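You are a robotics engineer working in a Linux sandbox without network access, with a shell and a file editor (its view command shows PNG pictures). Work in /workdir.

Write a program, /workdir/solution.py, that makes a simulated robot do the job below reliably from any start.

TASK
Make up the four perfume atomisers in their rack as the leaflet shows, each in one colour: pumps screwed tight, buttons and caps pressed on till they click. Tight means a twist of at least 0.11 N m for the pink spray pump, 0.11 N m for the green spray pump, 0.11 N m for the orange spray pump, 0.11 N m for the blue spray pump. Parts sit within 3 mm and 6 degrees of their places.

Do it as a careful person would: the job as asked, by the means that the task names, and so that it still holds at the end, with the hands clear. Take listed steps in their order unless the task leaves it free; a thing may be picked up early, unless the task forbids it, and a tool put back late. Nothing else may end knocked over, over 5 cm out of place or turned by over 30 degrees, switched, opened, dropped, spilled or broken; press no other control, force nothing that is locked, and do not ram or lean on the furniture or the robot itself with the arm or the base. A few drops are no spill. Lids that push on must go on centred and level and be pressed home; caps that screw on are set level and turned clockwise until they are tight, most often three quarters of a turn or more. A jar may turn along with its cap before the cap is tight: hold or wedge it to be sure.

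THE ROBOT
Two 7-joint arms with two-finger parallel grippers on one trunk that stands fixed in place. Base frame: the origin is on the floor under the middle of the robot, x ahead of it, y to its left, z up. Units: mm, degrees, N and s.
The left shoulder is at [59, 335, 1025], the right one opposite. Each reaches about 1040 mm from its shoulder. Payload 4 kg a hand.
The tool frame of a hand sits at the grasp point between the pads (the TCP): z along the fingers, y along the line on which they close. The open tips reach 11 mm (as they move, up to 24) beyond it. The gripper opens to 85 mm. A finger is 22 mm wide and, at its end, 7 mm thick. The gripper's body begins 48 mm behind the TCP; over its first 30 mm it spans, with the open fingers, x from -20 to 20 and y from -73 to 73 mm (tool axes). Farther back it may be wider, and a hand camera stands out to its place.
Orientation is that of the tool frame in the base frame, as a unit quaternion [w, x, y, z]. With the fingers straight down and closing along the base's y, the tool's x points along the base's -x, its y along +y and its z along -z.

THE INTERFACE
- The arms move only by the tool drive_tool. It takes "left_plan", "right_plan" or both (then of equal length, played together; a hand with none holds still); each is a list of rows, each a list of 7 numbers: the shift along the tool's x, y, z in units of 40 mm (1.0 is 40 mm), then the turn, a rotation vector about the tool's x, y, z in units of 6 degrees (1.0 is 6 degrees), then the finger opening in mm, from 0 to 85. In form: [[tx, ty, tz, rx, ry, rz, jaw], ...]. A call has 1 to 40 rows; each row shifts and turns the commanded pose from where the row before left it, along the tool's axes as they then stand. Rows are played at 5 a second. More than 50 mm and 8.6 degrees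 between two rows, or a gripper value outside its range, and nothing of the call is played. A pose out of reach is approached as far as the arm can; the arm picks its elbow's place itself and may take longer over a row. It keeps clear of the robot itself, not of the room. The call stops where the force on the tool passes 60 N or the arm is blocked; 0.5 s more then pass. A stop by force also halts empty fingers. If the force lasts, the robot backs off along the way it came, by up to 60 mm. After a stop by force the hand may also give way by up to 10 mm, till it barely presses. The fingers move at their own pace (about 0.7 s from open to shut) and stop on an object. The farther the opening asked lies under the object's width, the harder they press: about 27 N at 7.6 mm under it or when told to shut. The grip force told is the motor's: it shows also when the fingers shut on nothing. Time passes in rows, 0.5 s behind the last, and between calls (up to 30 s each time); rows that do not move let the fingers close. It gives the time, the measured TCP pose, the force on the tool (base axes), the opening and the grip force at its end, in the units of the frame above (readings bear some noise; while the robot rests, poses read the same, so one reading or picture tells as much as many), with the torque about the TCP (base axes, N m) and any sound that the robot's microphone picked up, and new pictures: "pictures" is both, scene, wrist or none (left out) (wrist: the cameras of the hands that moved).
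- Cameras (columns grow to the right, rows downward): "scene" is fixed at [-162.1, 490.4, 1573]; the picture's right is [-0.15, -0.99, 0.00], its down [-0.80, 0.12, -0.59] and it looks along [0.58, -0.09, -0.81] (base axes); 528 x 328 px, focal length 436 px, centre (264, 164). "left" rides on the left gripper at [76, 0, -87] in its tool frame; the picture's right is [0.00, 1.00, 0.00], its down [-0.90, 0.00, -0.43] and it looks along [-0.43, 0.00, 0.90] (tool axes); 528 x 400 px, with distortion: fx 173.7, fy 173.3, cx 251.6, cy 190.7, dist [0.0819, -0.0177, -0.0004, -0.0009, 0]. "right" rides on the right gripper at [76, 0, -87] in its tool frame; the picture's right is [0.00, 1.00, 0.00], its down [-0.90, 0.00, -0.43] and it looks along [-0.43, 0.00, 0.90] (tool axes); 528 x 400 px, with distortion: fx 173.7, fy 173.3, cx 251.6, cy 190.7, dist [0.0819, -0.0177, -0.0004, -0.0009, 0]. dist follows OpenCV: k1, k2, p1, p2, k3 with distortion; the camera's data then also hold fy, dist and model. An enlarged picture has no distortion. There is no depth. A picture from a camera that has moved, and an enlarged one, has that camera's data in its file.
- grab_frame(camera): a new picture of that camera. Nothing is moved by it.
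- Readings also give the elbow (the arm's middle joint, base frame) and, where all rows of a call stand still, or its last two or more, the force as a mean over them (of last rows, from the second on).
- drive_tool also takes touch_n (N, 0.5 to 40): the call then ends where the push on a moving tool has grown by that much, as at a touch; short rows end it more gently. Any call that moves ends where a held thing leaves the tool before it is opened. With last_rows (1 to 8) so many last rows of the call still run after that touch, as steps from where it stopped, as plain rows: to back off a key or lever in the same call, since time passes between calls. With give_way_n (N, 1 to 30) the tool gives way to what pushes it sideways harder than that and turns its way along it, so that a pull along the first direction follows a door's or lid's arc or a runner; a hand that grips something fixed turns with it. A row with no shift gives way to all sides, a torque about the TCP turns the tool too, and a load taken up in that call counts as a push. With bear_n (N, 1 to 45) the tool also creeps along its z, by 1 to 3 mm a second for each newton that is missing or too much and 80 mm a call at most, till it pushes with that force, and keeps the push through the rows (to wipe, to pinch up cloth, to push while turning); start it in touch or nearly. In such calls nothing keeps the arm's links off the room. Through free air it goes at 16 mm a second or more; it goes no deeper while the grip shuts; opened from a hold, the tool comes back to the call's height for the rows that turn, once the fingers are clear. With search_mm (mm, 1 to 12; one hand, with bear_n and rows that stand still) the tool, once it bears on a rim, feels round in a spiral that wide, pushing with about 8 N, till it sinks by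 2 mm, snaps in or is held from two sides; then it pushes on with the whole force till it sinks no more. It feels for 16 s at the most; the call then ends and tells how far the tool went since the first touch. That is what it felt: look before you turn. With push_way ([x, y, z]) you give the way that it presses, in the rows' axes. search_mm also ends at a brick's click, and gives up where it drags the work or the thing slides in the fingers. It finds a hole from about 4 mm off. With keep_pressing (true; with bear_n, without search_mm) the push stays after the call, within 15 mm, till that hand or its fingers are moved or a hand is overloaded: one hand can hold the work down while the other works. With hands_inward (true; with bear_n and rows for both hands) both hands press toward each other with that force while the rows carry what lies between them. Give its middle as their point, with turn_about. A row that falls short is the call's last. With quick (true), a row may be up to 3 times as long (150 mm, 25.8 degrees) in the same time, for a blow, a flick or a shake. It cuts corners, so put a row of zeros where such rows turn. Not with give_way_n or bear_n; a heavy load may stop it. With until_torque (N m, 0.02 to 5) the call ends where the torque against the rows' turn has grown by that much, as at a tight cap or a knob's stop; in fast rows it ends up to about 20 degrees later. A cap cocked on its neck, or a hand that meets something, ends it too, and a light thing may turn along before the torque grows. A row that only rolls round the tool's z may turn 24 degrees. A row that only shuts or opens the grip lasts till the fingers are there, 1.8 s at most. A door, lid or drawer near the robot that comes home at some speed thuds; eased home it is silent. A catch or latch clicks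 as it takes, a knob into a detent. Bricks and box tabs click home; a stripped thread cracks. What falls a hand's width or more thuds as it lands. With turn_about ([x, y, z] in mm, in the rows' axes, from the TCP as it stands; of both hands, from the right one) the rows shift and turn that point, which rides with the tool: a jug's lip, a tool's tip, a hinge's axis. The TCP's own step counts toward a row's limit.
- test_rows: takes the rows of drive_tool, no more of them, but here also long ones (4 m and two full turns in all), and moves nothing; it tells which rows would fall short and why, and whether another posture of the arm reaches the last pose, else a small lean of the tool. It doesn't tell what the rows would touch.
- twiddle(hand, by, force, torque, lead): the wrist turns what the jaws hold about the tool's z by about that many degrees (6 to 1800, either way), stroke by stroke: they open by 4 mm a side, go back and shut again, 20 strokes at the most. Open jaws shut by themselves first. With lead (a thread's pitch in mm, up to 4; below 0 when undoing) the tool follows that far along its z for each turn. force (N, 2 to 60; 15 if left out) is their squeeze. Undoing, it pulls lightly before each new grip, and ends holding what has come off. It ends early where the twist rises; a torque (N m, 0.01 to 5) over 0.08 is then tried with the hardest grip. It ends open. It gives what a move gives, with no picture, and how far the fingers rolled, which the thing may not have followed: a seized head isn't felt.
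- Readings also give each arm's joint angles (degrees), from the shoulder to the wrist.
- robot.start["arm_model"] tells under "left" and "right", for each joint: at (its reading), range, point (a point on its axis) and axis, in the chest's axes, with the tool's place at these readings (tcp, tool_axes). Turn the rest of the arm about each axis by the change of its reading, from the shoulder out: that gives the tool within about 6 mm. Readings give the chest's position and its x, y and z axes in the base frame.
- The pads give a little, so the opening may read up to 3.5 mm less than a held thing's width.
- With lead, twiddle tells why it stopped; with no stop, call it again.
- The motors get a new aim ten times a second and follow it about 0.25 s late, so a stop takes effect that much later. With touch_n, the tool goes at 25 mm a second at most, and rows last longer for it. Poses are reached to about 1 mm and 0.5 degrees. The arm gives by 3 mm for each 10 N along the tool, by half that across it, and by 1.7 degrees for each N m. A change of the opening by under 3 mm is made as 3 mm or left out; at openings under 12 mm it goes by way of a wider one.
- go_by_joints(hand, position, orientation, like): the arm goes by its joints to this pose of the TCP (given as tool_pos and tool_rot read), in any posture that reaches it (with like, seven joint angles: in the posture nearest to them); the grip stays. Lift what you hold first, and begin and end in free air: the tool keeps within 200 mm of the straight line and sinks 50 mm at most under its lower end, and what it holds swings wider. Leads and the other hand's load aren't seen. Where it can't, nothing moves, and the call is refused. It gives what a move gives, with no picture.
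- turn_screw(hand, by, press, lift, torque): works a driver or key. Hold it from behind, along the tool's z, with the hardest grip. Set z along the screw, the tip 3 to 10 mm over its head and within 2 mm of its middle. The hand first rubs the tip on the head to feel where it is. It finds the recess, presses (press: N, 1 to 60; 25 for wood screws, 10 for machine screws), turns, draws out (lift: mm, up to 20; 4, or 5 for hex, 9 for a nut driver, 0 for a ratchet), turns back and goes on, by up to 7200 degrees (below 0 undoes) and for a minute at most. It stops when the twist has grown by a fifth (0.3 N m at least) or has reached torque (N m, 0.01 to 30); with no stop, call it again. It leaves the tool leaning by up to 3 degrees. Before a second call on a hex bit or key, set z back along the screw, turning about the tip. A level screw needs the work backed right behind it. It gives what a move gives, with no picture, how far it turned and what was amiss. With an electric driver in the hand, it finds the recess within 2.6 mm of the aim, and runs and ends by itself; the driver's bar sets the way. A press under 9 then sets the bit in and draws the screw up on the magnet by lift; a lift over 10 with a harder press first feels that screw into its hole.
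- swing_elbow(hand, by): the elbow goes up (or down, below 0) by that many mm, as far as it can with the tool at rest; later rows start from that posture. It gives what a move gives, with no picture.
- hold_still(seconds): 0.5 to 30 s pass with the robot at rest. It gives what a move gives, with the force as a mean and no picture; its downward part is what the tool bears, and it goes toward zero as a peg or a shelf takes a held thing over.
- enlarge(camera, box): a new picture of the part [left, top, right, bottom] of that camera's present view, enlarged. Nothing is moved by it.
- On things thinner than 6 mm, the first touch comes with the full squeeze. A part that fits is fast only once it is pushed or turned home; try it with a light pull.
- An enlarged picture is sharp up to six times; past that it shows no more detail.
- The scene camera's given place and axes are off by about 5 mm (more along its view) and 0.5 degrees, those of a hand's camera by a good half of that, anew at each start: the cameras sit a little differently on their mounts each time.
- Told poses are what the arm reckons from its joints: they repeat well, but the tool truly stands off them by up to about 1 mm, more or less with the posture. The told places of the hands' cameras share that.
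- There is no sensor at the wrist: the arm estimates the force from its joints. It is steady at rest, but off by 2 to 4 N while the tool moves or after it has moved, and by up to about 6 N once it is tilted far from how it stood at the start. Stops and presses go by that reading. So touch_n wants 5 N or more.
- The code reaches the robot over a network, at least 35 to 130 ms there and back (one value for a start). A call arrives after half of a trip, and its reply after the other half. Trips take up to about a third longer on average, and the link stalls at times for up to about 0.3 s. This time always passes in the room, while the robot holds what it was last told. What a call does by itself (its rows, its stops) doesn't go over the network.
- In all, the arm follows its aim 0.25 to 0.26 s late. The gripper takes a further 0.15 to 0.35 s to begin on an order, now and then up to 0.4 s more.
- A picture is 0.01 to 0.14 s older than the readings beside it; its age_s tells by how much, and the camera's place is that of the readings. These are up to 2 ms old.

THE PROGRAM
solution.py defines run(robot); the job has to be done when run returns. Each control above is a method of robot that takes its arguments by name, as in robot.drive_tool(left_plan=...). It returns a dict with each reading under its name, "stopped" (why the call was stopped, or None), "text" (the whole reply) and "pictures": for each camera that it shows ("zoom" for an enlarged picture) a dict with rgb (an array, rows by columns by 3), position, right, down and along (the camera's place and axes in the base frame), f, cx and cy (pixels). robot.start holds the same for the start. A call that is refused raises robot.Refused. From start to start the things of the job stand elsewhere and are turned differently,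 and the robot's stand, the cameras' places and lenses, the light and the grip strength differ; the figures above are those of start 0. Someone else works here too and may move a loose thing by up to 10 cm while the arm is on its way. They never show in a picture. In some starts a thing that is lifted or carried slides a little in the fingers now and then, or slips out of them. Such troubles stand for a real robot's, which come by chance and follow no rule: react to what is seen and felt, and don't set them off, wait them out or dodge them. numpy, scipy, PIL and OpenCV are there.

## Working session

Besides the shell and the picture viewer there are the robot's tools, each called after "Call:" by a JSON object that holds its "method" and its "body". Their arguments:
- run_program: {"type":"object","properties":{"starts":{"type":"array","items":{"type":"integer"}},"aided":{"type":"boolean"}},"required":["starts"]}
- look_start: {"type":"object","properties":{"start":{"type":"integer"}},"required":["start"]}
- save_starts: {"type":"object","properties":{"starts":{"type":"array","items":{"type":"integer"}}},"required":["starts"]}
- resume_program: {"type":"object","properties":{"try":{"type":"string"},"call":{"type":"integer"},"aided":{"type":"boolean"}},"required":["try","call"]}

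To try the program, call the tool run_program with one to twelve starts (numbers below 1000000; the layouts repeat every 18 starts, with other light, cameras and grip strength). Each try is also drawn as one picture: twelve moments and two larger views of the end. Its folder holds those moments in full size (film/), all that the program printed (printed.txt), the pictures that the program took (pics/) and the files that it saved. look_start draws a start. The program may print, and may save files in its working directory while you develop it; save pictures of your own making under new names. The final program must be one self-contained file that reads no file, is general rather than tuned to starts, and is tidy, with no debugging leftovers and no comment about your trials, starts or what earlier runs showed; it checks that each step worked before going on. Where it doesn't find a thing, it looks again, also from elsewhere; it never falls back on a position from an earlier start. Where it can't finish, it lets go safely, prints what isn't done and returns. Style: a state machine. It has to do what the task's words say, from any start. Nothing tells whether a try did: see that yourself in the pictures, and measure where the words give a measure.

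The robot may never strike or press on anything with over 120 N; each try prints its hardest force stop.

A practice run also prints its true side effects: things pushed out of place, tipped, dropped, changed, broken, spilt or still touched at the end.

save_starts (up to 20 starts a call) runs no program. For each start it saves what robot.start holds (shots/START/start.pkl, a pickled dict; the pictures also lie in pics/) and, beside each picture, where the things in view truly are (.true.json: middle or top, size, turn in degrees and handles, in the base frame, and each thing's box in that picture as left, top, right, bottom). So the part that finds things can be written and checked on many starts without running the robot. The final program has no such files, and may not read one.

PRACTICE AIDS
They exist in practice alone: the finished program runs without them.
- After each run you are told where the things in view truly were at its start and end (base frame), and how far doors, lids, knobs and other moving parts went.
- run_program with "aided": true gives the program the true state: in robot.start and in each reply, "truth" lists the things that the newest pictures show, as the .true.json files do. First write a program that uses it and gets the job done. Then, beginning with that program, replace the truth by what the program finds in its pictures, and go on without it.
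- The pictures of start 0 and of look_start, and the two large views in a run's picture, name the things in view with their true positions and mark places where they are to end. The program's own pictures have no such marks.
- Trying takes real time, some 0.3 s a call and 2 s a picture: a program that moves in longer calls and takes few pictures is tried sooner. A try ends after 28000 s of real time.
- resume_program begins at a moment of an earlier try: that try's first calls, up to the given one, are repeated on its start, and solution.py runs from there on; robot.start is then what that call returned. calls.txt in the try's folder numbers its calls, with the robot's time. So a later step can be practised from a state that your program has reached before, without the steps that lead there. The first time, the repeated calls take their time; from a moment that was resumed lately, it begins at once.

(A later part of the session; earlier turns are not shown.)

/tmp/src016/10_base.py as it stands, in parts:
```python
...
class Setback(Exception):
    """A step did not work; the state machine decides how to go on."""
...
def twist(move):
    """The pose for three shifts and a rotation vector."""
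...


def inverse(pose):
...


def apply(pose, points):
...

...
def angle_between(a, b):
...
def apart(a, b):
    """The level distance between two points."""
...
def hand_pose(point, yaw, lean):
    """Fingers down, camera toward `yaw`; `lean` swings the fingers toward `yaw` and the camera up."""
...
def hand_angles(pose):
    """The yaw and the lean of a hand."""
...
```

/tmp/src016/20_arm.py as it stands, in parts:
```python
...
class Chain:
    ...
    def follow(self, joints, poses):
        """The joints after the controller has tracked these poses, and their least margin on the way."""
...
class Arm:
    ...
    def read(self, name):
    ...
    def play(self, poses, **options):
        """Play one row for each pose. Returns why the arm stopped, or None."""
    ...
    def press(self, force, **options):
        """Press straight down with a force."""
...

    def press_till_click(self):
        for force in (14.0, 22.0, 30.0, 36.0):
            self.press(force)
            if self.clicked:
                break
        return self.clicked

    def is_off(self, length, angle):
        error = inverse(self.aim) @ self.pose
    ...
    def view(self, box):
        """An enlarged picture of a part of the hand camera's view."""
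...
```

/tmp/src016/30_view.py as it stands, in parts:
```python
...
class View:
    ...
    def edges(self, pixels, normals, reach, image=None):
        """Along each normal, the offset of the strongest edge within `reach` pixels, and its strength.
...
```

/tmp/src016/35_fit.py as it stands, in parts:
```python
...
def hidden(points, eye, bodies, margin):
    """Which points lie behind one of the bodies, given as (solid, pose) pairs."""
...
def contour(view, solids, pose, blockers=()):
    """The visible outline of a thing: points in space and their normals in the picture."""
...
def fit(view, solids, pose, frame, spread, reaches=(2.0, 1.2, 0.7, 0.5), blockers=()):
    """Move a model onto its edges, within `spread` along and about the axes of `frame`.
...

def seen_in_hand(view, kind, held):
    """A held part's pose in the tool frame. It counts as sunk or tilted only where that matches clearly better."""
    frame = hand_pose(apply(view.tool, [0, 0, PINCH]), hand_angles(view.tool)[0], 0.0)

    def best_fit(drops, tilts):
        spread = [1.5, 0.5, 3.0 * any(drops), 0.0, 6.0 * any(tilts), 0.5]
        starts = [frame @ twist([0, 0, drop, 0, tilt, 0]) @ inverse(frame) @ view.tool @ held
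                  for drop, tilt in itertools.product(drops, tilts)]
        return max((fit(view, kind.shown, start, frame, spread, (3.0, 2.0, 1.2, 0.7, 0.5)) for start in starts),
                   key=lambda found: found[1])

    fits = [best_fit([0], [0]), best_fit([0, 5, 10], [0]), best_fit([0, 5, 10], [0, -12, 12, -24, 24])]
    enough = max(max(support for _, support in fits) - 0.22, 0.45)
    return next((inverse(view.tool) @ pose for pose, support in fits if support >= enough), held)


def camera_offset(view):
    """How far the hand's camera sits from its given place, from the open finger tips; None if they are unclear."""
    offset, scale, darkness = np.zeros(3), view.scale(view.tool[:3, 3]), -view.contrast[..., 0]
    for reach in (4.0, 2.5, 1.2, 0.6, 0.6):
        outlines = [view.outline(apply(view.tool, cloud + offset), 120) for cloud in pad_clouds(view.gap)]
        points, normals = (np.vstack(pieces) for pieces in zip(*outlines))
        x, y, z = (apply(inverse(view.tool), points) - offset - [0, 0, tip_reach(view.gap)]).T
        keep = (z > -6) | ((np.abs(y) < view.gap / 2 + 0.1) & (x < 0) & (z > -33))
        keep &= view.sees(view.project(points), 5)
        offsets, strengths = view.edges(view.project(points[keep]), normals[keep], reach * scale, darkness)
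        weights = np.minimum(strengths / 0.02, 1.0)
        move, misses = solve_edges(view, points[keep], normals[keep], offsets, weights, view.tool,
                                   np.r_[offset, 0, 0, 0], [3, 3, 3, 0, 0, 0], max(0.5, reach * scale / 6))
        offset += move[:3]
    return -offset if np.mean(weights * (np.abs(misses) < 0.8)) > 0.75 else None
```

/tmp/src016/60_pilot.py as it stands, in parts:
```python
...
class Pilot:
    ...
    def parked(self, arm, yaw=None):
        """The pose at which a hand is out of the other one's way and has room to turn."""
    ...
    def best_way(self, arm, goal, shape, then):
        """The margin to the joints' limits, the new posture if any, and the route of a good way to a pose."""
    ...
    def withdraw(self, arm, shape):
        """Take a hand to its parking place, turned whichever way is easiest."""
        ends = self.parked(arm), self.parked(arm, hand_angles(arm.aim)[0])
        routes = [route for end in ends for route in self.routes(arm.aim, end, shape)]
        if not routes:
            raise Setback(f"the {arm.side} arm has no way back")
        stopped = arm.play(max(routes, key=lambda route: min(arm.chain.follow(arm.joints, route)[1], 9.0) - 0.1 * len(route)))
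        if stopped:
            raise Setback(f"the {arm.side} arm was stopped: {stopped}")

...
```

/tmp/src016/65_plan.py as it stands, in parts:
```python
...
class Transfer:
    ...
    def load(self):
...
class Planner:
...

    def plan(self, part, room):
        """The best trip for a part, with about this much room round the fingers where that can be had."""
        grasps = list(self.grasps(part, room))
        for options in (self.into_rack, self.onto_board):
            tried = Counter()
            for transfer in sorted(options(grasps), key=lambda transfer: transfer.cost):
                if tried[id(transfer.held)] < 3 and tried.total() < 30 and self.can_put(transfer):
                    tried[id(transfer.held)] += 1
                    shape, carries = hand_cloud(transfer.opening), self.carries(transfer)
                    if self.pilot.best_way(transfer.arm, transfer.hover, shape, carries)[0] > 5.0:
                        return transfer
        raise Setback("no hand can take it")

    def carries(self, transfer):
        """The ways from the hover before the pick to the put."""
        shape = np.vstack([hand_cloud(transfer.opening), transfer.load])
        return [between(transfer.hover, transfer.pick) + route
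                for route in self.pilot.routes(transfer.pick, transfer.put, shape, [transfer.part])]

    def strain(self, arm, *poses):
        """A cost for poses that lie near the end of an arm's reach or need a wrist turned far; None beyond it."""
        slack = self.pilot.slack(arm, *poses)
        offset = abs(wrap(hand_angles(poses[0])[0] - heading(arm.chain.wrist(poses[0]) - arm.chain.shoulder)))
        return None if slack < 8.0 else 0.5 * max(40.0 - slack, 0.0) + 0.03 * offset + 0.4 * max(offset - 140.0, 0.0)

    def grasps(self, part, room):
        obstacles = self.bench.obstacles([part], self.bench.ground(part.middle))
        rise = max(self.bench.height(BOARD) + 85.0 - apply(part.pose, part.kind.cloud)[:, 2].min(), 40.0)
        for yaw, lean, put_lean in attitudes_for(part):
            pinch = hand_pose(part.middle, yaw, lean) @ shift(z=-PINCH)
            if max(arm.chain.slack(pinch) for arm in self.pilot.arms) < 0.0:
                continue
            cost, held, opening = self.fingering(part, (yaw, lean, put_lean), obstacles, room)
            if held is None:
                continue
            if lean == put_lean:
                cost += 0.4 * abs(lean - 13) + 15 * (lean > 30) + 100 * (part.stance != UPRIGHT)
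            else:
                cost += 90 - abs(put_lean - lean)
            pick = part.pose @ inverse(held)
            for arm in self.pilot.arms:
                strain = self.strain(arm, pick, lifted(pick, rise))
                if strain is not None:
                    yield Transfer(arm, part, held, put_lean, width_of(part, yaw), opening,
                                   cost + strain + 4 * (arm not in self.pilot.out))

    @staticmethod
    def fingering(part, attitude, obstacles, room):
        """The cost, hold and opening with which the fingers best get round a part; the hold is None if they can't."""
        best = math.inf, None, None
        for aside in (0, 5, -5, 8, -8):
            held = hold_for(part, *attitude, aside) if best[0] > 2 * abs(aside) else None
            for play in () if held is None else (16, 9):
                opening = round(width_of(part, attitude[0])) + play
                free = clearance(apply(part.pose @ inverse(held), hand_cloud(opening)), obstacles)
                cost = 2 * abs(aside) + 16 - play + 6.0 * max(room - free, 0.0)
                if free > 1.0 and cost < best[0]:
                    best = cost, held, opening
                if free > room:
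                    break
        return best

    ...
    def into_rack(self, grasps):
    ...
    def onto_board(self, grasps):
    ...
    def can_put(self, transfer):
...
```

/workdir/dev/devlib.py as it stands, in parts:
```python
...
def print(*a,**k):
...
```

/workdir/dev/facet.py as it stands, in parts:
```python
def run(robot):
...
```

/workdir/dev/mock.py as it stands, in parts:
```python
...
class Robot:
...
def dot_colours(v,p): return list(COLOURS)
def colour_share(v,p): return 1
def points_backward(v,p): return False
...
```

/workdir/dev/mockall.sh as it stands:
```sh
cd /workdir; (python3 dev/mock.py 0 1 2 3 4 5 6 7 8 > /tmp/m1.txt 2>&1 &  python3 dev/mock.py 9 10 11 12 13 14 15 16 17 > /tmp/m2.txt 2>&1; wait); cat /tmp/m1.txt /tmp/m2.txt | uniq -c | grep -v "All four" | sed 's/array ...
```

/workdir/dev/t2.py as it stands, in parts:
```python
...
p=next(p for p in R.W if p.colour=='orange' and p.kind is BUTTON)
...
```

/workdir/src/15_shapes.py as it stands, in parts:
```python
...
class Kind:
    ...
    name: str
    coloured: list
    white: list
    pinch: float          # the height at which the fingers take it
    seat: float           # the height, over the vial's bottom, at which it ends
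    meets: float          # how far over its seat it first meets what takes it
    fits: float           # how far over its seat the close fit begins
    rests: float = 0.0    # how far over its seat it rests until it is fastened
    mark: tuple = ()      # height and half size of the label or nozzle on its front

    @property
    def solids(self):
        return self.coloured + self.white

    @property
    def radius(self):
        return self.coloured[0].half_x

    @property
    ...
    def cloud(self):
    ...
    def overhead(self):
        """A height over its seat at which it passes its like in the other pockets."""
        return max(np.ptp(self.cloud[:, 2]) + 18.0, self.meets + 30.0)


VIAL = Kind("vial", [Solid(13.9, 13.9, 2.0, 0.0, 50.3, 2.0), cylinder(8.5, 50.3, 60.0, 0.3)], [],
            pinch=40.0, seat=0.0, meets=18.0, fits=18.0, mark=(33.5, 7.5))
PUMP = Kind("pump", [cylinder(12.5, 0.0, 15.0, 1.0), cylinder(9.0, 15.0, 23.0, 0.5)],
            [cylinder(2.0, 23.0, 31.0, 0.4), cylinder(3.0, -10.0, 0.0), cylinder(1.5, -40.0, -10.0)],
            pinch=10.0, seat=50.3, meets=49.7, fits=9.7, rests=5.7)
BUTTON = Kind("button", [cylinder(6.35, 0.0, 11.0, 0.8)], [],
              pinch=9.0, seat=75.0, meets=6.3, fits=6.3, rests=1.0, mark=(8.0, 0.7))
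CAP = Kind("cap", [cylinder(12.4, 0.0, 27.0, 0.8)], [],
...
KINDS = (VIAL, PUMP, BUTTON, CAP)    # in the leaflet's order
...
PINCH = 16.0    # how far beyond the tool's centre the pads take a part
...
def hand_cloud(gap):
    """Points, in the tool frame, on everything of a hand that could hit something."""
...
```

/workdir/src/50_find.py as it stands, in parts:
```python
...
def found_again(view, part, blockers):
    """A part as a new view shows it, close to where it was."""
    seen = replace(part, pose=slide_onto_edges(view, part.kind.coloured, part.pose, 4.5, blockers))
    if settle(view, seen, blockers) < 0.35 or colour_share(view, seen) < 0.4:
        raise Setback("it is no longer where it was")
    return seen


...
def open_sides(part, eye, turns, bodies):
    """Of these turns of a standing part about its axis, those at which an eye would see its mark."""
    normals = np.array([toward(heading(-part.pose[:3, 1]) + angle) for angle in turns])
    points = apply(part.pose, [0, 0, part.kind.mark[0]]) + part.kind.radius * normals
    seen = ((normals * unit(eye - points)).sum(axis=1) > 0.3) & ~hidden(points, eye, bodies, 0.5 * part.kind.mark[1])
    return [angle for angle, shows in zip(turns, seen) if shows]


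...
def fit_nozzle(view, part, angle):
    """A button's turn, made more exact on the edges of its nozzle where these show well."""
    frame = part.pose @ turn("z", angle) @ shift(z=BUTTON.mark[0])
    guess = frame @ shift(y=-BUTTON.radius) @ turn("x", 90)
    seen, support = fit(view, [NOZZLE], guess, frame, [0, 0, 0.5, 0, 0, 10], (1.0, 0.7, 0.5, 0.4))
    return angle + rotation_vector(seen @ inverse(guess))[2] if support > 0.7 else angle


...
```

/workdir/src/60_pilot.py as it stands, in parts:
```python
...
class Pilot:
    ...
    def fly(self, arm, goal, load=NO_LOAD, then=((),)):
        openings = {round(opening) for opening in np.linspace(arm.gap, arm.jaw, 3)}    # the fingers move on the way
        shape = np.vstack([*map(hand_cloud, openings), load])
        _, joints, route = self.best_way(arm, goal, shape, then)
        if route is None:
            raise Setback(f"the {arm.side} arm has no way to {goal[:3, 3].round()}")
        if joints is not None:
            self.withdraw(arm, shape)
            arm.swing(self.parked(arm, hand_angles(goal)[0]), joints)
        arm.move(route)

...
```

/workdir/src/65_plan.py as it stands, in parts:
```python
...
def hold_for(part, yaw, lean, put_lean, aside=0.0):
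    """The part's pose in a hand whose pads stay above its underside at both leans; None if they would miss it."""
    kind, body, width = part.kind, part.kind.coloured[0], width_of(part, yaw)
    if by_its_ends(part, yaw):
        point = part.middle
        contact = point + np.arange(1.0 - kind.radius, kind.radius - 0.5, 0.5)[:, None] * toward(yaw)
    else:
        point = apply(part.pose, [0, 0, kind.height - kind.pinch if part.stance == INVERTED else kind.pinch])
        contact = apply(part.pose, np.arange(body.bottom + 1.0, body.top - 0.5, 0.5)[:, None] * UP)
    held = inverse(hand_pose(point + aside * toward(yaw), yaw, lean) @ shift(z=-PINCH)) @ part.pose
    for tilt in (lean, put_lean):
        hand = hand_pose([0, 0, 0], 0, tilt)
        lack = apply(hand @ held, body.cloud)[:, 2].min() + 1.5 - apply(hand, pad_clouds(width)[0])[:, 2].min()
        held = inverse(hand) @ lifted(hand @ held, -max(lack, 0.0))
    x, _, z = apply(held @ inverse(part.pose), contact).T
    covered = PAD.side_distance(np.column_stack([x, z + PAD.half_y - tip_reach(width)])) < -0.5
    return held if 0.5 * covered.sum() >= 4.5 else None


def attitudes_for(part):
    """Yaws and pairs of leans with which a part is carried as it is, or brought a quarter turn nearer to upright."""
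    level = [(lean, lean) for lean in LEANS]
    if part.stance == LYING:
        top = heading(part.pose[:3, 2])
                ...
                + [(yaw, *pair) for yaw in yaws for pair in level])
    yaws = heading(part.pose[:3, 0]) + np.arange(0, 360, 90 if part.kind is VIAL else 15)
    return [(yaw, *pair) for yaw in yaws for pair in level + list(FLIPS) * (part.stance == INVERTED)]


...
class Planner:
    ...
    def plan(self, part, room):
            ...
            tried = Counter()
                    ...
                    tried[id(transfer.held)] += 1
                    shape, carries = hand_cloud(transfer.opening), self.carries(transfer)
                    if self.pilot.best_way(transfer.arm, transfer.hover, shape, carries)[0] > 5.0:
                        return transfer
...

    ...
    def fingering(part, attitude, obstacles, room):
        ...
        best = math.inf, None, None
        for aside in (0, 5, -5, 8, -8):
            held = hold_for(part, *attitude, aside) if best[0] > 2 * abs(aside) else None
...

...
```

```bash
cd /workdir; grep -h "fit<fit_nozzle\] sup 0.[67]" runs/018_*/out.txt | cut -c1-100; python3 - <<'E'
import re
def sub(f,a,b,n=1):
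    s=open(f).read(); assert s.count(a)==n,(f,a,s.count(a)); open(f,'w').write(s.replace(a,b))
# in-hand fit
s=open('src/35_fit.py').read()
i=s.index('def seen_in_hand'); j=s.index('def camera_offset')
s=s[:i]+'''def seen_in_hand(view, kind, held):
    """A held part's pose in the tool frame.

    The camera sees it nearly end-on, so it counts as sunk or tilted only if that is much, and matches clearly better.
    """
    frame = hand_pose(apply(view.tool, [0, 0, PINCH]), hand_angles(view.tool)[0], 0.0)

    def moved(drop, tilt, spread):
        start = frame @ twist([0, 0, drop, 0, tilt, 0]) @ inverse(frame) @ view.tool @ held
        return fit(view, kind.shown, start, frame, spread, (3.0, 2.0, 1.2, 0.7, 0.5))

    pose, support = moved(0, 0, [1.5, 0.5, 0, 0, 0, 0.5])
    if kind is not BUTTON and support < 0.7:
        slid, better = max((moved(drop, tilt, [1.5, 0.5, 3, 0, 6, 0.5])
                            for drop, tilt in itertools.product((0, 5, 10, 15), (0, -12, 12, -24, 24))),
                           key=lambda found: found[1])
        much = pose[2, 3] - slid[2, 3] > 7.0 or angle_between(pose[:3, 2], slid[:3, 2]) > 10.0
        if much and better > support + 0.3:
            pose, support = slid, better
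    return inverse(view.tool) @ pose if support > 0.45 else held


'''+s[j:]
open('src/35_fit.py','w').write(s)
sub('src/50_find.py','''    """A button's turn, made more exact on the edges of its nozzle where these show well."""''','''    """A button's turn, made more exact on the edges of its nozzle; None if there are no such edges."""''')
sub('src/50_find.py','''[2] if support > 0.7 else angle''','''[2] if support > 0.6 else None''')
sub('src/50_find.py','''~hidden(points, eye, bodies, 0.5 * part.kind.mark[1])''','''~hidden(points, eye, bodies, 3.5)''')
sub('src/50_find.py','''    """A part as a new view shows it, close to where it was."""
''','''    """A part as a new view shows it, close to where it was; one that is hidden is taken to have stayed."""
    if len(contour(view, part.kind.coloured, part.pose, blockers)[0]) < 16:
        return part
''')
sub('src/15_shapes.py','''np.ptp(self.cloud[:, 2]) + 18.0''','''np.ptp(self.cloud[:, 2]) + 25.0''')
sub('src/15_shapes.py','''    mark: tuple = ()      # height and half size of the label or nozzle on its front
''','''    mark: tuple = ()      # height and half size of the label or nozzle on its front
    flats: range = range(0, 360, 15)    # the turns from its front at which it sits still between two pads
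''')
sub('src/15_shapes.py','''mark=(33.5, 7.5))''','''mark=(33.5, 7.5), flats=range(0, 360, 90))''')
sub('src/15_shapes.py','''mark=(8.0, 0.7))''','''mark=(8.0, 0.7), flats=range(9, 360, 18))''')
sub('src/65_plan.py','''np.arange(0, 360, 90 if part.kind is VIAL else 15)
    return [(yaw''','''np.array(part.kind.flats)
    return [(yaw''')
sub('src/65_plan.py','''for aside in (0, 5, -5, 8, -8):''','''for aside in (0, 5, -5, 8, -8, 11, -11, 14, -14):''')
sub('src/65_plan.py','''.min() + 1.5 - apply''','''.min() + 2.2 - apply''')
sub('src/65_plan.py','''                    shape, carries = hand_cloud(transfer.opening), self.carries(transfer)
''','''                    shape, carries = moving_hand(transfer.arm.gap, transfer.opening), self.carries(transfer)
''')
sub('src/60_pilot.py','''        openings = {round(opening) for opening in np.linspace(arm.gap, arm.jaw, 3)}    # the fingers move on the way
        shape = np.vstack([*map(hand_cloud, openings), load])
''','''        shape = np.vstack([moving_hand(arm.gap, arm.jaw), load])
''')
s=open('src/15_shapes.py').read()
s=s.rstrip('\n')+'''


def moving_hand(gap, opening):
    """The same for a hand whose fingers move on the way."""
    return np.vstack([hand_cloud(width) for width in {round(width) for width in np.linspace(gap, opening, 3)}])


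'''
open('src/15_shapes.py','w').write(s)
sub('src/20_arm.py','''    def press_till_click(self):
        for force in (14.0, 22.0, 30.0, 36.0):
            self.press(force)
            if self.clicked:
                break
''','''    def press_till_click(self):
        """Press harder and harder, unless something gives way without a click."""
        lowest = self.pose[2, 3] - 4.0
        for force in (14.0, 22.0, 30.0):
            self.press(force)
            if self.clicked or self.pose[2, 3] < lowest:
                break
''')
E
tail -c 200 src/15_shapes.py | cat -A | tail -5; head -3 src/20_arm.py; python3 dev/t2.py | cut -c1-60,200-; grep -h "bear_n" runs/01[68]_*/out.txt | grep -i snap | grep -o "'bear_n': [0-9.]*" | sort | uniq -c
```

```text
    [fit<fit_nozzle] sup 0.67 d[-0.    0.    0.38] r[-0.    0.   -0.02] 
    [fit<fit_nozzle] sup 0.79 d[0.   0.01 0.26] r[ 0.    0.   -0.13] 
    [fit<fit_nozzle] sup 0.67 d[-0.02  0.02  0.35] r[-0.    0.   -0.23] 
    [fit<fit_nozzle] sup 0.75 d[ 0.04 -0.04  0.34] r[-0.    0.    0.55] 
    [fit<fit_nozzle] sup 0.75 d[0.   0.02 0.29] r[ 0.    0.   -0.19] 
    [fit<fit_nozzle] sup 0.75 d[0.   0.03 0.36] r[ 0.    0.   -0.25] 
ving_hand(gap, opening):$
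    """The same for a hand whose fingers move on the way."""$
    return np.vstack([hand_cloud(width) for width in {round(width) for width in np.linspace(gap, opening, 3)}])$
$
$
# ---------------------------------------------------------------- arms

ROW_UNITS = np.array([40.0, 40.0, 40.0, 6.0, 6.0, 6.0])
[-371.73   98.18  -12.65] 48.00000000000001
138 -3 [-368.7   98.2  -11.6] 0 [] no hand can take it
138 -2 [-369.7   98.2  -11.6] 0 [] no hand can take it
138 -1 [-370.7   98.2  -11.6] 1 [(-42, 60)] (array([-42.,  6
138 0 [-371.7   98.2  -11.6] 8 [(-42, -10), (-42, 0), (-42, 
138 1 [-372.7   98.2  -11.6] 9 [(-42, -10), (-42, 0), (-42, 
138 2 [-373.7   98.2  -11.6] 9 [(-42, -10), (-42, 0), (-42, 
-42 -3 [-368.7   98.2  -11.6] 0 [] no hand can take it
-42 -2 [-369.7   98.2  -11.6] 2 [(-42, 0), (138, 0)] (array(
-42 -1 [-370.7   98.2  -11.6] 2 [(-42, 0), (138, 0)] (array(
-42 0 [-371.7   98.2  -11.6] 2 [(-42, 0), (138, 0)] (array([
-42 1 [-372.7   98.2  -11.6] 6 [(-42, -10), (-42, 0), (-42, 
-42 2 [-373.7   98.2  -11.6] 7 [(-42, -10), (-42, 0), (-42, 
    129 'bear_n': 14.0
     21 'bear_n': 7.0
```

```bash
cd /workdir; python3 - <<'E'
def sub(f,a,b,n=1):
    s=open(f).read(); assert s.count(a)==n,(f,a,s.count(a)); open(f,'w').write(s.replace(a,b))
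s=open('src/65_plan.py').read()
i=s.index('    def plan(self'); j=s.index('    def carries')
s=s[:i]+'''    def plan(self, part, room):
        """The best trip for a part, with about this much room round the fingers where that can be had.

        Where it seems too tight for any, the fingers are let feel whether it is.
        """
        for least_room in (1.0, -2.0):
            grasps = list(self.grasps(part, room, least_room))
            transfer = self.first_workable(self.into_rack(grasps)) or self.first_workable(self.onto_board(grasps))
            if transfer is not None:
                return transfer
        raise Setback("no hand can take it")

    def first_workable(self, transfers):
        """The cheapest of these transfers that an arm can carry out, or None."""
        tried = Counter()
        for transfer in sorted(transfers, key=lambda transfer: transfer.cost):
            if tried[id(transfer.held)] < 3 and tried.total() < 30 and self.can_put(transfer):
                tried[id(transfer.held)] += 1
                shape = moving_hand(transfer.arm.gap, transfer.opening)
                if self.pilot.best_way(transfer.arm, transfer.hover, shape, self.carries(transfer))[0] > 5.0:
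                    return transfer
        return None

'''+s[j:]
open('src/65_plan.py','w').write(s)
sub('src/65_plan.py','def grasps(self, part, room):','def grasps(self, part, room, least_room):')
sub('src/65_plan.py','obstacles, room)\n','obstacles, room, least_room)\n')
sub('src/65_plan.py','obstacles, room):','obstacles, room, least_room):')
sub('src/65_plan.py','if free > 1.0 and cost','if free > least_room and cost')
E
python3 dev/t2.py | sed -E 's/\[\(.*\)\] \(/(/'; python3 dev/held_stat.py >/dev/null; cat > dev/t3.py <<'E'
exec(open('/workdir/dev/off.py').read())
D=pickle.load(open('/tmp/held.pkl','rb')); KN={k.name:k for k in KINDS}
from multiprocessing import Pool
def one(e):
    kind=KN[e['kind']]; v=view(e['q']); H=seen_in_hand(v,kind,e['H0'])
    M=lambda p: apply(v.tool@p,[0,0,kind.height/2]); t=np.array(e['true'][0],float)+[0,0,15*(kind is PUMP)]
    d=M(H)-M(e['H0']); ti=angle_between(H[:3,2],e['H0'][:3,2])
    if abs(d[2])>0.5 or ti>1 or apart(M(H),t)>2.6: return (e['d'],e['i'],e['kind'],e['state'],d.round(1),round(ti),(t-M(e['H0'])).round(1))
with Pool(2) as p:
    for r in p.map(one,D):
        if r: print(*r)
E
python3 dev/t3.py
```

```text
[-371.73   98.18  -12.65] 48.00000000000001
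016_start10 22 vial insert [-0.5 -1.5  0. ] 0 [1.5 0.9 1.6]
016_start10 85 button insert [-0.1 -1.3  0. ] 0 [0.1 1.7 1.7]
016_start12 18 vial set_down [0.2 0.3 5.7] 12 [0.7 1.3 7.2]
016_start4 62 pump insert [-1.4 -0.5  0. ] 0 [0.8 1.5 1.1]
018_start19 24 vial recover [ -0.4   2.8 -18.9] 1 [ -0.3   1.8 -19.5]
018_start34 97 button set_down [ 1.1 -1.8  0. ] 0 [-3.9  2.7  2.1]Traceback (most recent call last):
  File "/workdir/dev/t2.py", line 14, in <module>
    g=list(job.planner.grasps(p,5))
           ~~~~~~~~~~~~~~~~~~^^^^^
TypeError: Planner.grasps() missing 1 required positional argument: 'least_room'
```

```bash
cd /workdir; time bash dev/mockall.sh | cut -c1-230
```

```text
      1 Traceback (most recent call last):
      1   File "/workdir/dev/mock.py", line 114, in <module>
      1     try: run(R)
      1          ~~~^^^
      1   File "<string>", line 2044, in run
      1   File "<string>", line 1615, in run
      1   File "/workdir/dev/mock.py", line 95, in g
      1     try: return f(self)
      1                 ~^^^^^^
      1   File "<string>", line 1735, in face
      1   File "<string>", line 1758, in find_front
      1   File "<string>", line 1080, in found_again
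      1   File "<string>", line 712, in contour
      1 AttributeError: 'View' object has no attribute 'outline'
      1 Traceback (most recent call last):
      1   File "/workdir/dev/mock.py", line 114, in <module>
      1     try: run(R)
      1          ~~~^^^
      1   File "<string>", line 2044, in run
      1   File "<string>", line 1615, in run
      1   File "/workdir/dev/mock.py", line 95, in g
      1     try: return f(self)
      1                 ~^^^^^^
      1   File "<string>", line 1735, in face
      1   File "<string>", line 1758, in find_front
      1   File "<string>", line 1080, in found_again
      1   File "<string>", line 712, in contour
      1 AttributeError: 'View' object has no attribute 'outline'
      1 Traceback (most recent call last):
      1   File "/workdir/dev/mock.py", line 114, in <module>
      1     try: run(R)
      1          ~~~^^^
      1   File "<string>", line 2044, in run
      1   File "<string>", line 1615, in run
      1   File "/workdir/dev/mock.py", line 95, in g
      1     try: return f(self)
      1                 ~^^^^^^
      1   File "<string>", line 1735, in face
      1   File "<string>", line 1758, in find_front
      1   File "<string>", line 1080, in found_again
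      1   File "<string>", line 712, in contour
      1 AttributeError: 'View' object has no attribute 'outline'
      1 Traceback (most recent call last):
      1   File "/workdir/dev/mock.py", line 114, in <module>
      1     try: run(R)
      1          ~~~^^^
      1   File "<string>", line 2044, in run
      1   File "<string>", line 1615, in run
      1   File "/workdir/dev/mock.py", line 95, in g
      1     try: return f(self)
      1                 ~^^^^^^
      1   File "<string>", line 1735, in face
      1   File "<string>", line 1758, in find_front
      1   File "<string>", line 1080, in found_again
      1   File "<string>", line 712, in contour
      1 AttributeError: 'View' object has no attribute 'outline'
      1 Traceback (most recent call last):
      1   File "/workdir/dev/mock.py", line 114, in <module>
      1     try: run(R)
      1          ~~~^^^
      1   File "<string>", line 2044, in run
      1   File "<string>", line 1615, in run
      1   File "/workdir/dev/mock.py", line 95, in g
      1     try: return f(self)
      1                 ~^^^^^^
      1   File "<string>", line 1735, in face
      1   File "<string>", line 1758, in find_front
      1   File "<string>", line 1080, in found_again
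      1   File "<string>", line 712, in contour
      1 AttributeError: 'View' object has no attribute 'outline'
      1 Traceback (most recent call last):
      1   File "/workdir/dev/mock.py", line 114, in <module>
      1     try: run(R)
      1          ~~~^^^
      1   File "<string>", line 2044, in run
      1   File "<string>", line 1615, in run
      1   File "/workdir/dev/mock.py", line 95, in g
      1     try: return f(self)
      1                 ~^^^^^^
      1   File "<string>", line 1735, in face
      1   File "<string>", line 1758, in find_front
      1   File "<string>", line 1080, in found_again
      1   File "<string>", line 712, in contour
      1 AttributeError: 'View' object has no attribute 'outline'
      1 Traceback (most recent call last):
      1   File "/workdir/dev/mock.py", line 114, in <module>
      1     try: run(R)
      1          ~~~^^^
      1   File "<string>", line 2044, in run
      1   File "<string>", line 1615, in run
      1   File "/workdir/dev/mock.py", line 95, in g
      1     try: return f(self)
      1                 ~^^^^^^
      1   File "<string>", line 1735, in face
      1   File "<string>", line 1758, in find_front
      1   File "<string>", line 1080, in found_again
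      1   File "<string>", line 712, in contour
      1 AttributeError: 'View' object has no attribute 'outline'
      1 Traceback (most recent call last):
      1   File "/workdir/dev/mock.py", line 114, in <module>
      1     try: run(R)
      1          ~~~^^^
      1   File "<string>", line 2044, in run
      1   File "<string>", line 1615, in run
      1   File "/workdir/dev/mock.py", line 95, in g
      1     try: return f(self)
      1                 ~^^^^^^
      1   File "<string>", line 1735, in face
      1   File "<string>", line 1758, in find_front
      1   File "<string>", line 1080, in found_again
      1   File "<string>", line 712, in contour
      1 AttributeError: 'View' object has no attribute 'outline'
      1 Traceback (most recent call last):
      1   File "/workdir/dev/mock.py", line 114, in <module>
      1     try: run(R)
      1          ~~~^^^
      1   File "<string>", line 2044, in run
      1   File "<string>", line 1615, in run
      1   File "/workdir/dev/mock.py", line 95, in g
      1     try: return f(self)
      1                 ~^^^^^^
      1   File "<string>", line 1735, in face
      1   File "<string>", line 1758, in find_front
      1   File "<string>", line 1080, in found_again
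      1   File "<string>", line 712, in contour
      1 AttributeError: 'View' object has no attribute 'outline'
      1 0 t 39 cpu 0 margin 15.7 ('seek pink vial', 'left', ) clear 20.0 ('find_rack pink vial', 'right') {'pic': 12, 'survey': 1}
      1 1 t 71 cpu 1 margin 22.0 ('find_rack pink vial', 'right', ) clear 20.0 ('find_rack pink vial', 'left') {'pic': 14, 'swing': 1, 'survey': 1}
      1 2 t 72 cpu 1 margin 22.4 ('find_rack pink vial', 'right', ) clear 20.0 ('find_rack pink vial', 'left') {'pic': 14, 'swing': 1, 'survey': 1}
      1 3 t 40 cpu 0 margin 19.6 ('calibrate pink vial', 'left', ) clear 20.0 ('find_rack pink vial', 'right') {'pic': 12, 'survey': 1}
      1 4 t 58 cpu 1 margin 27.0 ('find_rack pink vial', 'right', ) clear 20.0 ('find_rack pink vial', 'right') {'pic': 14, 'survey': 1}
      1 5 t 57 cpu 1 margin 31.4 ('find_rack pink vial', 'right', ) clear 20.0 ('find_rack pink vial', 'right') {'pic': 14, 'survey': 1}
      1 6 t 39 cpu 0 margin 10.1 ('seek pink vial', 'right', ) clear 20.0 ('find_rack pink vial', 'left') {'pic': 12, 'survey': 1}
      1 7 t 61 cpu 1 margin 30.8 ('find_rack pink vial', 'left', ) clear 20.0 ('find_rack pink vial', 'right') {'pic': 14, 'survey': 1}
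      1 8 t 62 cpu 1 margin 22.1 ('face pink vial', 'left', ) clear 17.8 ('face pink vial', 'left') {'pic': 14, 'survey': 1}
      1 Traceback (most recent call last):
      1   File "/workdir/dev/mock.py", line 114, in <module>
      1     try: run(R)
      1          ~~~^^^
      1   File "<string>", line 2044, in run
      1   File "<string>", line 1615, in run
      1   File "/workdir/dev/mock.py", line 95, in g
      1     try: return f(self)
      1                 ~^^^^^^
      1   File "<string>", line 1735, in face
      1   File "<string>", line 1758, in find_front
      1   File "<string>", line 1080, in found_again
      1   File "<string>", line 712, in contour
      1 AttributeError: 'View' object has no attribute 'outline'
      1 Traceback (most recent call last):
      1   File "/workdir/dev/mock.py", line 114, in <module>
      1     try: run(R)
      1          ~~~^^^
      1   File "<string>", line 2044, in run
      1   File "<string>", line 1615, in run
      1   File "/workdir/dev/mock.py", line 95, in g
      1     try: return f(self)
      1                 ~^^^^^^
      1   File "<string>", line 1735, in face
      1   File "<string>", line 1758, in find_front
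      1   File "<string>", line 1080, in found_again
      1   File "<string>", line 712, in contour
      1 AttributeError: 'View' object has no attribute 'outline'
      1 Traceback (most recent call last):
      1   File "/workdir/dev/mock.py", line 114, in <module>
      1     try: run(R)
      1          ~~~^^^
      1   File "<string>", line 2044, in run
      1   File "<string>", line 1615, in run
      1   File "/workdir/dev/mock.py", line 95, in g
      1     try: return f(self)
      1                 ~^^^^^^
      1   File "<string>", line 1735, in face
      1   File "<string>", line 1758, in find_front
      1   File "<string>", line 1080, in found_again
      1   File "<string>", line 712, in contour
      1 AttributeError: 'View' object has no attribute 'outline'
      1 Traceback (most recent call last):
      1   File "/workdir/dev/mock.py", line 114, in <module>
      1     try: run(R)
      1          ~~~^^^
      1   File "<string>", line 2044, in run
      1   File "<string>", line 1615, in run
      1   File "/workdir/dev/mock.py", line 95, in g
      1     try: return f(self)
      1                 ~^^^^^^
      1   File "<string>", line 1783, in pick
      1   File "<string>", line 1080, in found_again
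      1   File "<string>", line 712, in contour
      1 AttributeError: 'View' object has no attribute 'outline'
      1 Traceback (most recent call last):
      1   File "/workdir/dev/mock.py", line 114, in <module>
      1     try: run(R)
      1          ~~~^^^
      1   File "<string>", line 2044, in run
      1   File "<string>", line 1615, in run
      1   File "/workdir/dev/mock.py", line 95, in g
      1     try: return f(self)
      1                 ~^^^^^^
      1   File "<string>", line 1735, in face
      1   File "<string>", line 1758, in find_front
      1   File "<string>", line 1080, in found_again
      1   File "<string>", line 712, in contour
      1 AttributeError: 'View' object has no attribute 'outline'
      1 Traceback (most recent call last):
      1   File "/workdir/dev/mock.py", line 114, in <module>
      1     try: run(R)
      1          ~~~^^^
      1   File "<string>", line 2044, in run
      1   File "<string>", line 1615, in run
      1   File "/workdir/dev/mock.py", line 95, in g
      1     try: return f(self)
      1                 ~^^^^^^
      1   File "<string>", line 1735, in face
      1   File "<string>", line 1758, in find_front
      1   File "<string>", line 1080, in found_again
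      1   File "<string>", line 712, in contour
      1 AttributeError: 'View' object has no attribute 'outline'
      1 Traceback (most recent call last):
      1   File "/workdir/dev/mock.py", line 114, in <module>
      1     try: run(R)
      1          ~~~^^^
      1   File "<string>", line 2044, in run
      1   File "<string>", line 1615, in run
      1   File "/workdir/dev/mock.py", line 95, in g
      1     try: return f(self)
      1                 ~^^^^^^
      1   File "<string>", line 1735, in face
      1   File "<string>", line 1758, in find_front
      1   File "<string>", line 1080, in found_again
      1   File "<string>", line 712, in contour
      1 AttributeError: 'View' object has no attribute 'outline'
      1 Traceback (most recent call last):
      1   File "/workdir/dev/mock.py", line 114, in <module>
      1     try: run(R)
      1          ~~~^^^
      1   File "<string>", line 2044, in run
      1   File "<string>", line 1615, in run
      1   File "/workdir/dev/mock.py", line 95, in g
      1     try: return f(self)
      1                 ~^^^^^^
      1   File "<string>", line 1735, in face
      1   File "<string>", line 1758, in find_front
      1   File "<string>", line 1080, in found_again
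      1   File "<string>", line 712, in contour
      1 AttributeError: 'View' object has no attribute 'outline'
      1 Traceback (most recent call last):
      1   File "/workdir/dev/mock.py", line 114, in <module>
      1     try: run(R)
      1          ~~~^^^
      1   File "<string>", line 2044, in run
      1   File "<string>", line 1615, in run
      1   File "/workdir/dev/mock.py", line 95, in g
      1     try: return f(self)
      1                 ~^^^^^^
      1   File "<string>", line 1735, in face
      1   File "<string>", line 1758, in find_front
      1   File "<string>", line 1080, in found_again
      1   File "<string>", line 712, in contour
      1 AttributeError: 'View' object has no attribute 'outline'
      1 9 t 40 cpu 0 margin 14.4 ('face pink vial', 'left', ) clear 20.0 ('find_rack pink vial', 'right') {'pic': 12, 'survey': 1}
      1 10 t 39 cpu 0 margin 11.8 ('seek pink vial', 'right', ) clear 20.0 ('find_rack pink vial', 'left') {'pic': 12, 'survey': 1}
      1 11 t 61 cpu 1 margin 29.5 ('find_rack pink vial', 'right', ) clear 20.0 ('find_rack pink vial', 'left') {'pic': 14, 'survey': 1}
      1 12 t 64 cpu 1 margin 25.2 ('find_rack pink vial', 'right', ) clear 10.9 ('pick pink vial', 'left') {'pic': 14, 'survey': 1}
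      1 13 t 60 cpu 1 margin 21.8 ('face pink vial', 'left', ) clear 20.0 ('find_rack pink vial', 'right') {'pic': 14, 'survey': 1}
      1 14 t 63 cpu 1 margin 24.7 ('find_rack pink vial', 'right', ) clear 20.0 ('find_rack pink vial', 'left') {'pic': 14, 'survey': 1}
      1 15 t 52 cpu 1 margin 28.3 ('find_rack pink vial', 'right', ) clear 18.6 ('face pink vial', 'right') {'pic': 14, 'survey': 1}
      1 16 t 62 cpu 1 margin 25.0 ('find_rack pink vial', 'right', ) clear 18.7 ('face pink vial', 'right') {'pic': 14, 'survey': 1}
      1 17 t 39 cpu 0 margin 13.9 ('seek pink vial', 'right', ) clear 20.0 ('find_rack pink vial', 'left') {'pic': 12, 'survey': 1}
real	0m5.664s
user	0m10.746s
sys	0m0.128s
```

```bash
cd /workdir; sed -i 's/^def colour_share(v,p): return 1/def colour_share(v,p): return 1\ndef contour(*a): return np.zeros((40,3)),None/' dev/mock.py; sed -i 's/grasps(p,5)/grasps(p,5,1)/' dev/t2.py; sed -i 's/| uniq -c/| grep -v "^  " | uniq -c/' dev/mockall.sh;  python3 dev/t2.py | sed -E 's/\[\(.*\)\] \(/(/'; time bash dev/mockall.sh | cut -c1-230 | head -40
```

```text
[-371.73   98.18  -12.65] 48.00000000000001
138 -3 [-368.7   98.2  -11.6] 0 [] (array([-42.,  60.]), -15, 55)
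138 -2 [-369.7   98.2  -11.6] 0 [] (array([-42.,  60.]), -15, 49)
138 -1 [-370.7   98.2  -11.6] 1 (array([-42.,  60.]), -15, 43)
138 0 [-371.7   98.2  -11.6] 8 (array([-42.,  60.]), -15, 40)
138 1 [-372.7   98.2  -11.6] 9 (array([-42.,  60.]), -15, 40)
138 2 [-373.7   98.2  -11.6] 9 (array([-42.,  60.]), -15, 40)
-42 -3 [-368.7   98.2  -11.6] 0 [] (array([138.,  -0.]), 0, 166)
-42 -2 [-369.7   98.2  -11.6] 2 (array([138.,  -0.]), 0, 160)
-42 -1 [-370.7   98.2  -11.6] 2 (array([138.,  -0.]), 0, 154)
-42 0 [-371.7   98.2  -11.6] 2 (array([138.,  -0.]), 0, 148)
-42 1 [-372.7   98.2  -11.6] 6 (array([138.,  -0.]), 0, 142)
-42 2 [-373.7   98.2  -11.6] 7 (array([138.,  -0.]), 0, 140)
      1 0 t 1208 cpu 30 margin 10.8 ('seek pink button', 'left', ) clear 2.7 ('screw blue pump', 'left') {'pic': 133, 'survey': 1, 'swing': 5, 'set_down': 2}
      1 1 t 1186 cpu 18 margin 18.8 ('face blue button', 'right', ) clear 2.2 ('screw pink pump', 'right') {'pic': 134, 'swing': 1, 'survey': 1, 'set_down': 1}
      1 2 t 1170 cpu 14 margin 21.3 ('face orange button', 'left', ) clear 2.7 ('screw pink pump', 'left') {'pic': 131, 'swing': 1, 'survey': 1, 'set_down': 1}
      1 3 t 1233 cpu 28 margin 9.4 ('seek green vial', 'left', ) clear 2.7 ('screw blue pump', 'left') {'pic': 142, 'survey': 1, 'set_down': 4, 'swing': 4}
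      1 4 t 1184 cpu 18 margin 17.8 ('face orange button', 'left', ) clear 2.3 ('screw orange pump', 'right') {'pic': 129, 'survey': 1, 'set_down': 1}
      1 5 t 1185 cpu 21 margin 9.2 ('insert orange vial', 'left', ) clear 2.2 ('screw green pump', 'right') {'pic': 137, 'survey': 1, 'set_down': 2}
      1 6 t 1128 cpu 36 margin 9.1 ('seek green cap', 'right', ) clear 2.7 ('screw blue pump', 'right') {'pic': 129, 'survey': 1, 'set_down': 1}
      1 7 t 1137 cpu 21 margin 15.5 ('face blue button', 'left', ) clear 2.3 ('screw blue pump', 'right') {'pic': 124, 'survey': 1}
      1 8 t 1314 cpu 31 margin -53.5 ('pick orange button', 'left', ) clear 2.7 ('screw pink pump', 'left') {'pic': 150, 'survey': 1, 'set_down': 5, 'swing': 3}
      1 9 t 1138 cpu 22 margin 12.1 ('pick pink vial', 'left', ) clear 2.7 ('screw orange pump', 'left') {'pic': 132, 'survey': 1, 'swing': 1, 'set_down': 2}
      1 10 t 1104 cpu 30 margin 11.8 ('seek pink vial', 'right', ) clear 2.7 ('screw green pump', 'right') {'pic': 126, 'survey': 1}
      1 11 t 1252 cpu 24 margin 9.9 ('seek green button', 'right', ) clear 2.7 ('screw pink pump', 'left') {'pic': 140, 'survey': 1, 'set_down': 3, 'swing': 2}
      1 12 t 1181 cpu 22 margin 9.7 ('pick green button', 'right', ) clear 2.3 ('screw pink pump', 'right') {'pic': 137, 'survey': 1, 'set_down': 2, 'swing': 1}
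      1 13 t 1207 cpu 23 margin 15.4 ('face blue button', 'left', ) clear 2.2 ('screw blue pump', 'right') {'pic': 133, 'survey': 1, 'set_down': 1}
      1 14 t 1190 cpu 21 margin 16.0 ('face orange button', 'right', ) clear 2.2 ('screw pink pump', 'right') {'pic': 133, 'survey': 1, 'set_down': 1, 'swing': 1}
      1 15 t 1209 cpu 21 margin 17.4 ('face green button', 'left', ) clear 2.3 ('screw green pump', 'right') {'pic': 138, 'survey': 1, 'set_down': 3, 'swing': 1}
      1 16 t 1183 cpu 26 margin 6.3 ('face orange button', 'right', ) clear 2.2 ('screw pink pump', 'right') {'pic': 132, 'survey': 1, 'set_down': 1, 'swing': 1}
      1 17 t 1203 cpu 35 margin 9.5 ('seek orange cap', 'right', ) clear 2.7 ('screw pink pump', 'right') {'pic': 139, 'survey': 1, 'set_down': 3, 'swing': 2}
real	3m43.976s
user	7m16.574s
sys	0m0.728s
```

```bash
cd /workdir; cat > dev/t4.py <<'E'
import sys; sys.argv=sys.argv[:1]
src=open('/workdir/dev/mock.py').read().split("if __name__")[0]; exec(src)
import inspect
d0=Robot.drive_tool
def d1(s,**k):
    m=s.minm; s.minm=99; q0={a:s.q[a].round() for a in s.q}; P0=dict(s.P)
    r=d0(s,**k); a='left' if k.get('left_plan') else 'right'
    if s.minm<5 or 'orange button' in STATE[0] and len(k[a+'_plan'])>5: print(STATE[0],round(s.minm),[f.function for f in inspect.stack(0)[3:6]],q0[a],s.q[a].round(),P0[a][:3,3].round(),np.round(hand_angles(P0[a])),s.P[a][:3,3].round(),np.round(hand_angles(s.P[a])))
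    s.minm=min(m,s.minm); return r
Robot.drive_tool=d1
R=Robot(8); TT=Counter(); run(R)
E
python3 dev/t4.py | cut -c1-260
```

```text
seek orange button 51 ['move', 'fly', 'travel'] [  3.  44. -44.  87.  36.  43.  -9.] [-16.  43. -21.  98.  36.  24. -31.] [576.  13. 901.] [-48.  20.] [644. 357. 813.] [ 3. 20.]
pick orange button 51 ['withdraw', 'fly', 'travel'] [-16.  43. -21.  98.  36.  24. -31.] [-41.  19. -36.  96.  13.  64. -13.] [644. 357. 813.] [ 3. 20.] [ 477.  434. 1000.] [14.  5.]
pick orange button 42 ['move', 'fly', 'travel'] [-11.  19.   0.  93.   5.  68. -89.] [-14.  58.  -7.  63. -10.  59. -82.] [ 478.  434. 1000.] [98.  5.] [685. 369. 784.] [ 98. -15.]
set_down orange button 18 ['move', 'fly', 'travel'] [-14.  58.  -7.  63. -10.  60. -82.] [ 83.  82.  68. 125.  20. -71. -74.] [685. 369. 787.] [ 98. -15.] [542. -60. 798.] [-39.  60.]
set_down orange button 16 ['lower', 'set_down', 'g'] [ 83.  83.  67. 125.  18. -71. -74.] [ 83.  84.  66. 124.  17. -72. -74.] [542. -60. 788.] [-39.  60.] [542. -60. 779.] [-39.  60.]
seek orange button 22 ['move', 'fly', 'travel'] [ 83.  79.  70. 126.  22. -71. -74.] [  77.   59.   71.   97.  103.  -57. -124.] [542. -60. 814.] [-39.  60.] [524. -45. 832.] [-39.  20.]
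face orange button 21 ['move', 'fly', 'travel'] [  77.   59.   71.   97.  103.  -57. -124.] [ 58.  66.  36.  39. 150. -81. 105.] [524. -45. 832.] [-39.  20.] [ 525. -176.  834.] [38.  2.]
face orange button 22 ['move', 'fly', 'travel'] [ 58.  66.  36.  39. 150. -81. 105.] [ 55.  68.  29.  31. 153. -84. 139.] [ 525. -176.  834.] [38.  2.] [ 525. -193.  834.] [ 1. -0.]
face orange button 15 ['move', 'fly', 'travel'] [ 55.  68.  29.  31. 153. -84. 139.] [ 74.  51.  31.  81. 160. -37. 156.] [ 525. -193.  834.] [ 1. -0.] [ 463. -176.  814.] [-19.  20.]
pick orange button -54 ['withdraw', 'fly', 'park'] [ 74.  51.  31.  81. 160. -37. 156.] [ 11.  18.  36.  97. 165. -65. 229.] [ 463. -176.  814.] [-19.  20.] [ 478.  434. 1000.] [-19.   5.]
pick orange button 48 ['move', 'fly', 'travel'] [-23.  16. -11.  97.   4.  62.  -3.] [ 13.  45. -22.  93.  22.  36.  -2.] [ 477. -434. 1000.] [-14.   5.] [553. -73. 802.] [42. 10.]
insert orange button 50 ['move', 'fly', 'travel'] [ 12.  45. -22.  93.  22.  37.  -2.] [ 22.  50.  -7.  56.  12.  66. -39.] [553. -73. 806.] [42. 10.] [677. -75. 907.] [-9. 10.]
insert orange button 40 ['move', 'feed', 'insert'] [ 22.  50.  -7.  56.  12.  66. -39.] [ 21.  57.  -7.  45.  12.  70. -36.] [677. -75. 907.] [-9. 10.] [721. -82. 883.] [-9. 10.]
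press orange button 42 ['press', 'press_till_click', 'press'] [ 21.  58.  -6.  46.  12.  68. -36.] [ 21.  58.  -6.  46.  12.  68. -36.] [721. -82. 870.] [-9. 10.] [721. -82. 870.] [-9. 10.]
check orange button 41 ['move', 'fly', 'travel'] [ 21.  56.  -7.  43.  11.  73. -35.] [ 21.  30.  -7. 107.  26.  15. -29.] [721. -82. 905.] [-9. 10.] [583. -90. 895.] [20. 30.]
All four atomisers are made up.
```

```bash
cd /workdir; python3 - <<'E'
def sub(f,a,b,n=1):
    s=open(f).read(); assert s.count(a)==n,(f,a,s.count(a)); open(f,'w').write(s.replace(a,b))
sub('src/60_pilot.py','''        ends = self.parked(arm), self.parked(arm, hand_angles(arm.aim)[0])
''','''        ends = [self.parked(arm, hand_angles(arm.aim)[0] + angle) for angle in (0, 60, -60, 120, -120)]
''')
sub('src/60_pilot.py','''        stopped = arm.play(max(routes, key=lambda route: min(arm.chain.follow(arm.joints, route)[1], 9.0) - 0.1 * len(route)))
''','''        easiest = max(routes, key=lambda route: min(arm.chain.follow(arm.joints, route)[1], 9.0) - 0.1 * len(route))
        stopped = arm.play(easiest)
''')
E
python3 dev/t4.py | cut -c1-260 | grep withdraw; awk 'length>120 {print FILENAME": "FNR": "length}' src/*.py
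```

```text
pick orange button 52 ['withdraw', 'fly', 'travel'] [-18.  44. -24.  98.  41.  26. -34.] [-48.  22. -46.  96.  17.  64.  -5.] [644. 357. 813.] [ 3. 20.] [ 477.  434. 1000.] [3. 5.]
pick orange button 15 ['withdraw', 'fly', 'park'] [ 74.  51.  31.  81. 160. -37. 156.] [ 35.  31.  72.  94. 154. -75. 119.] [ 463. -176.  814.] [-19.  20.] [ 477.  434. 1000.] [101.   5.]
src/10_base.py: 120: 122
src/50_find.py: 146: 123
src/65_plan.py: 194: 130
src/65_plan.py: 197: 128
src/65_plan.py: 217: 121
src/65_plan.py: 223: 132
src/65_plan.py: 241: 125
src/65_plan.py: 242: 132
src/70_job.py: 381: 121
```

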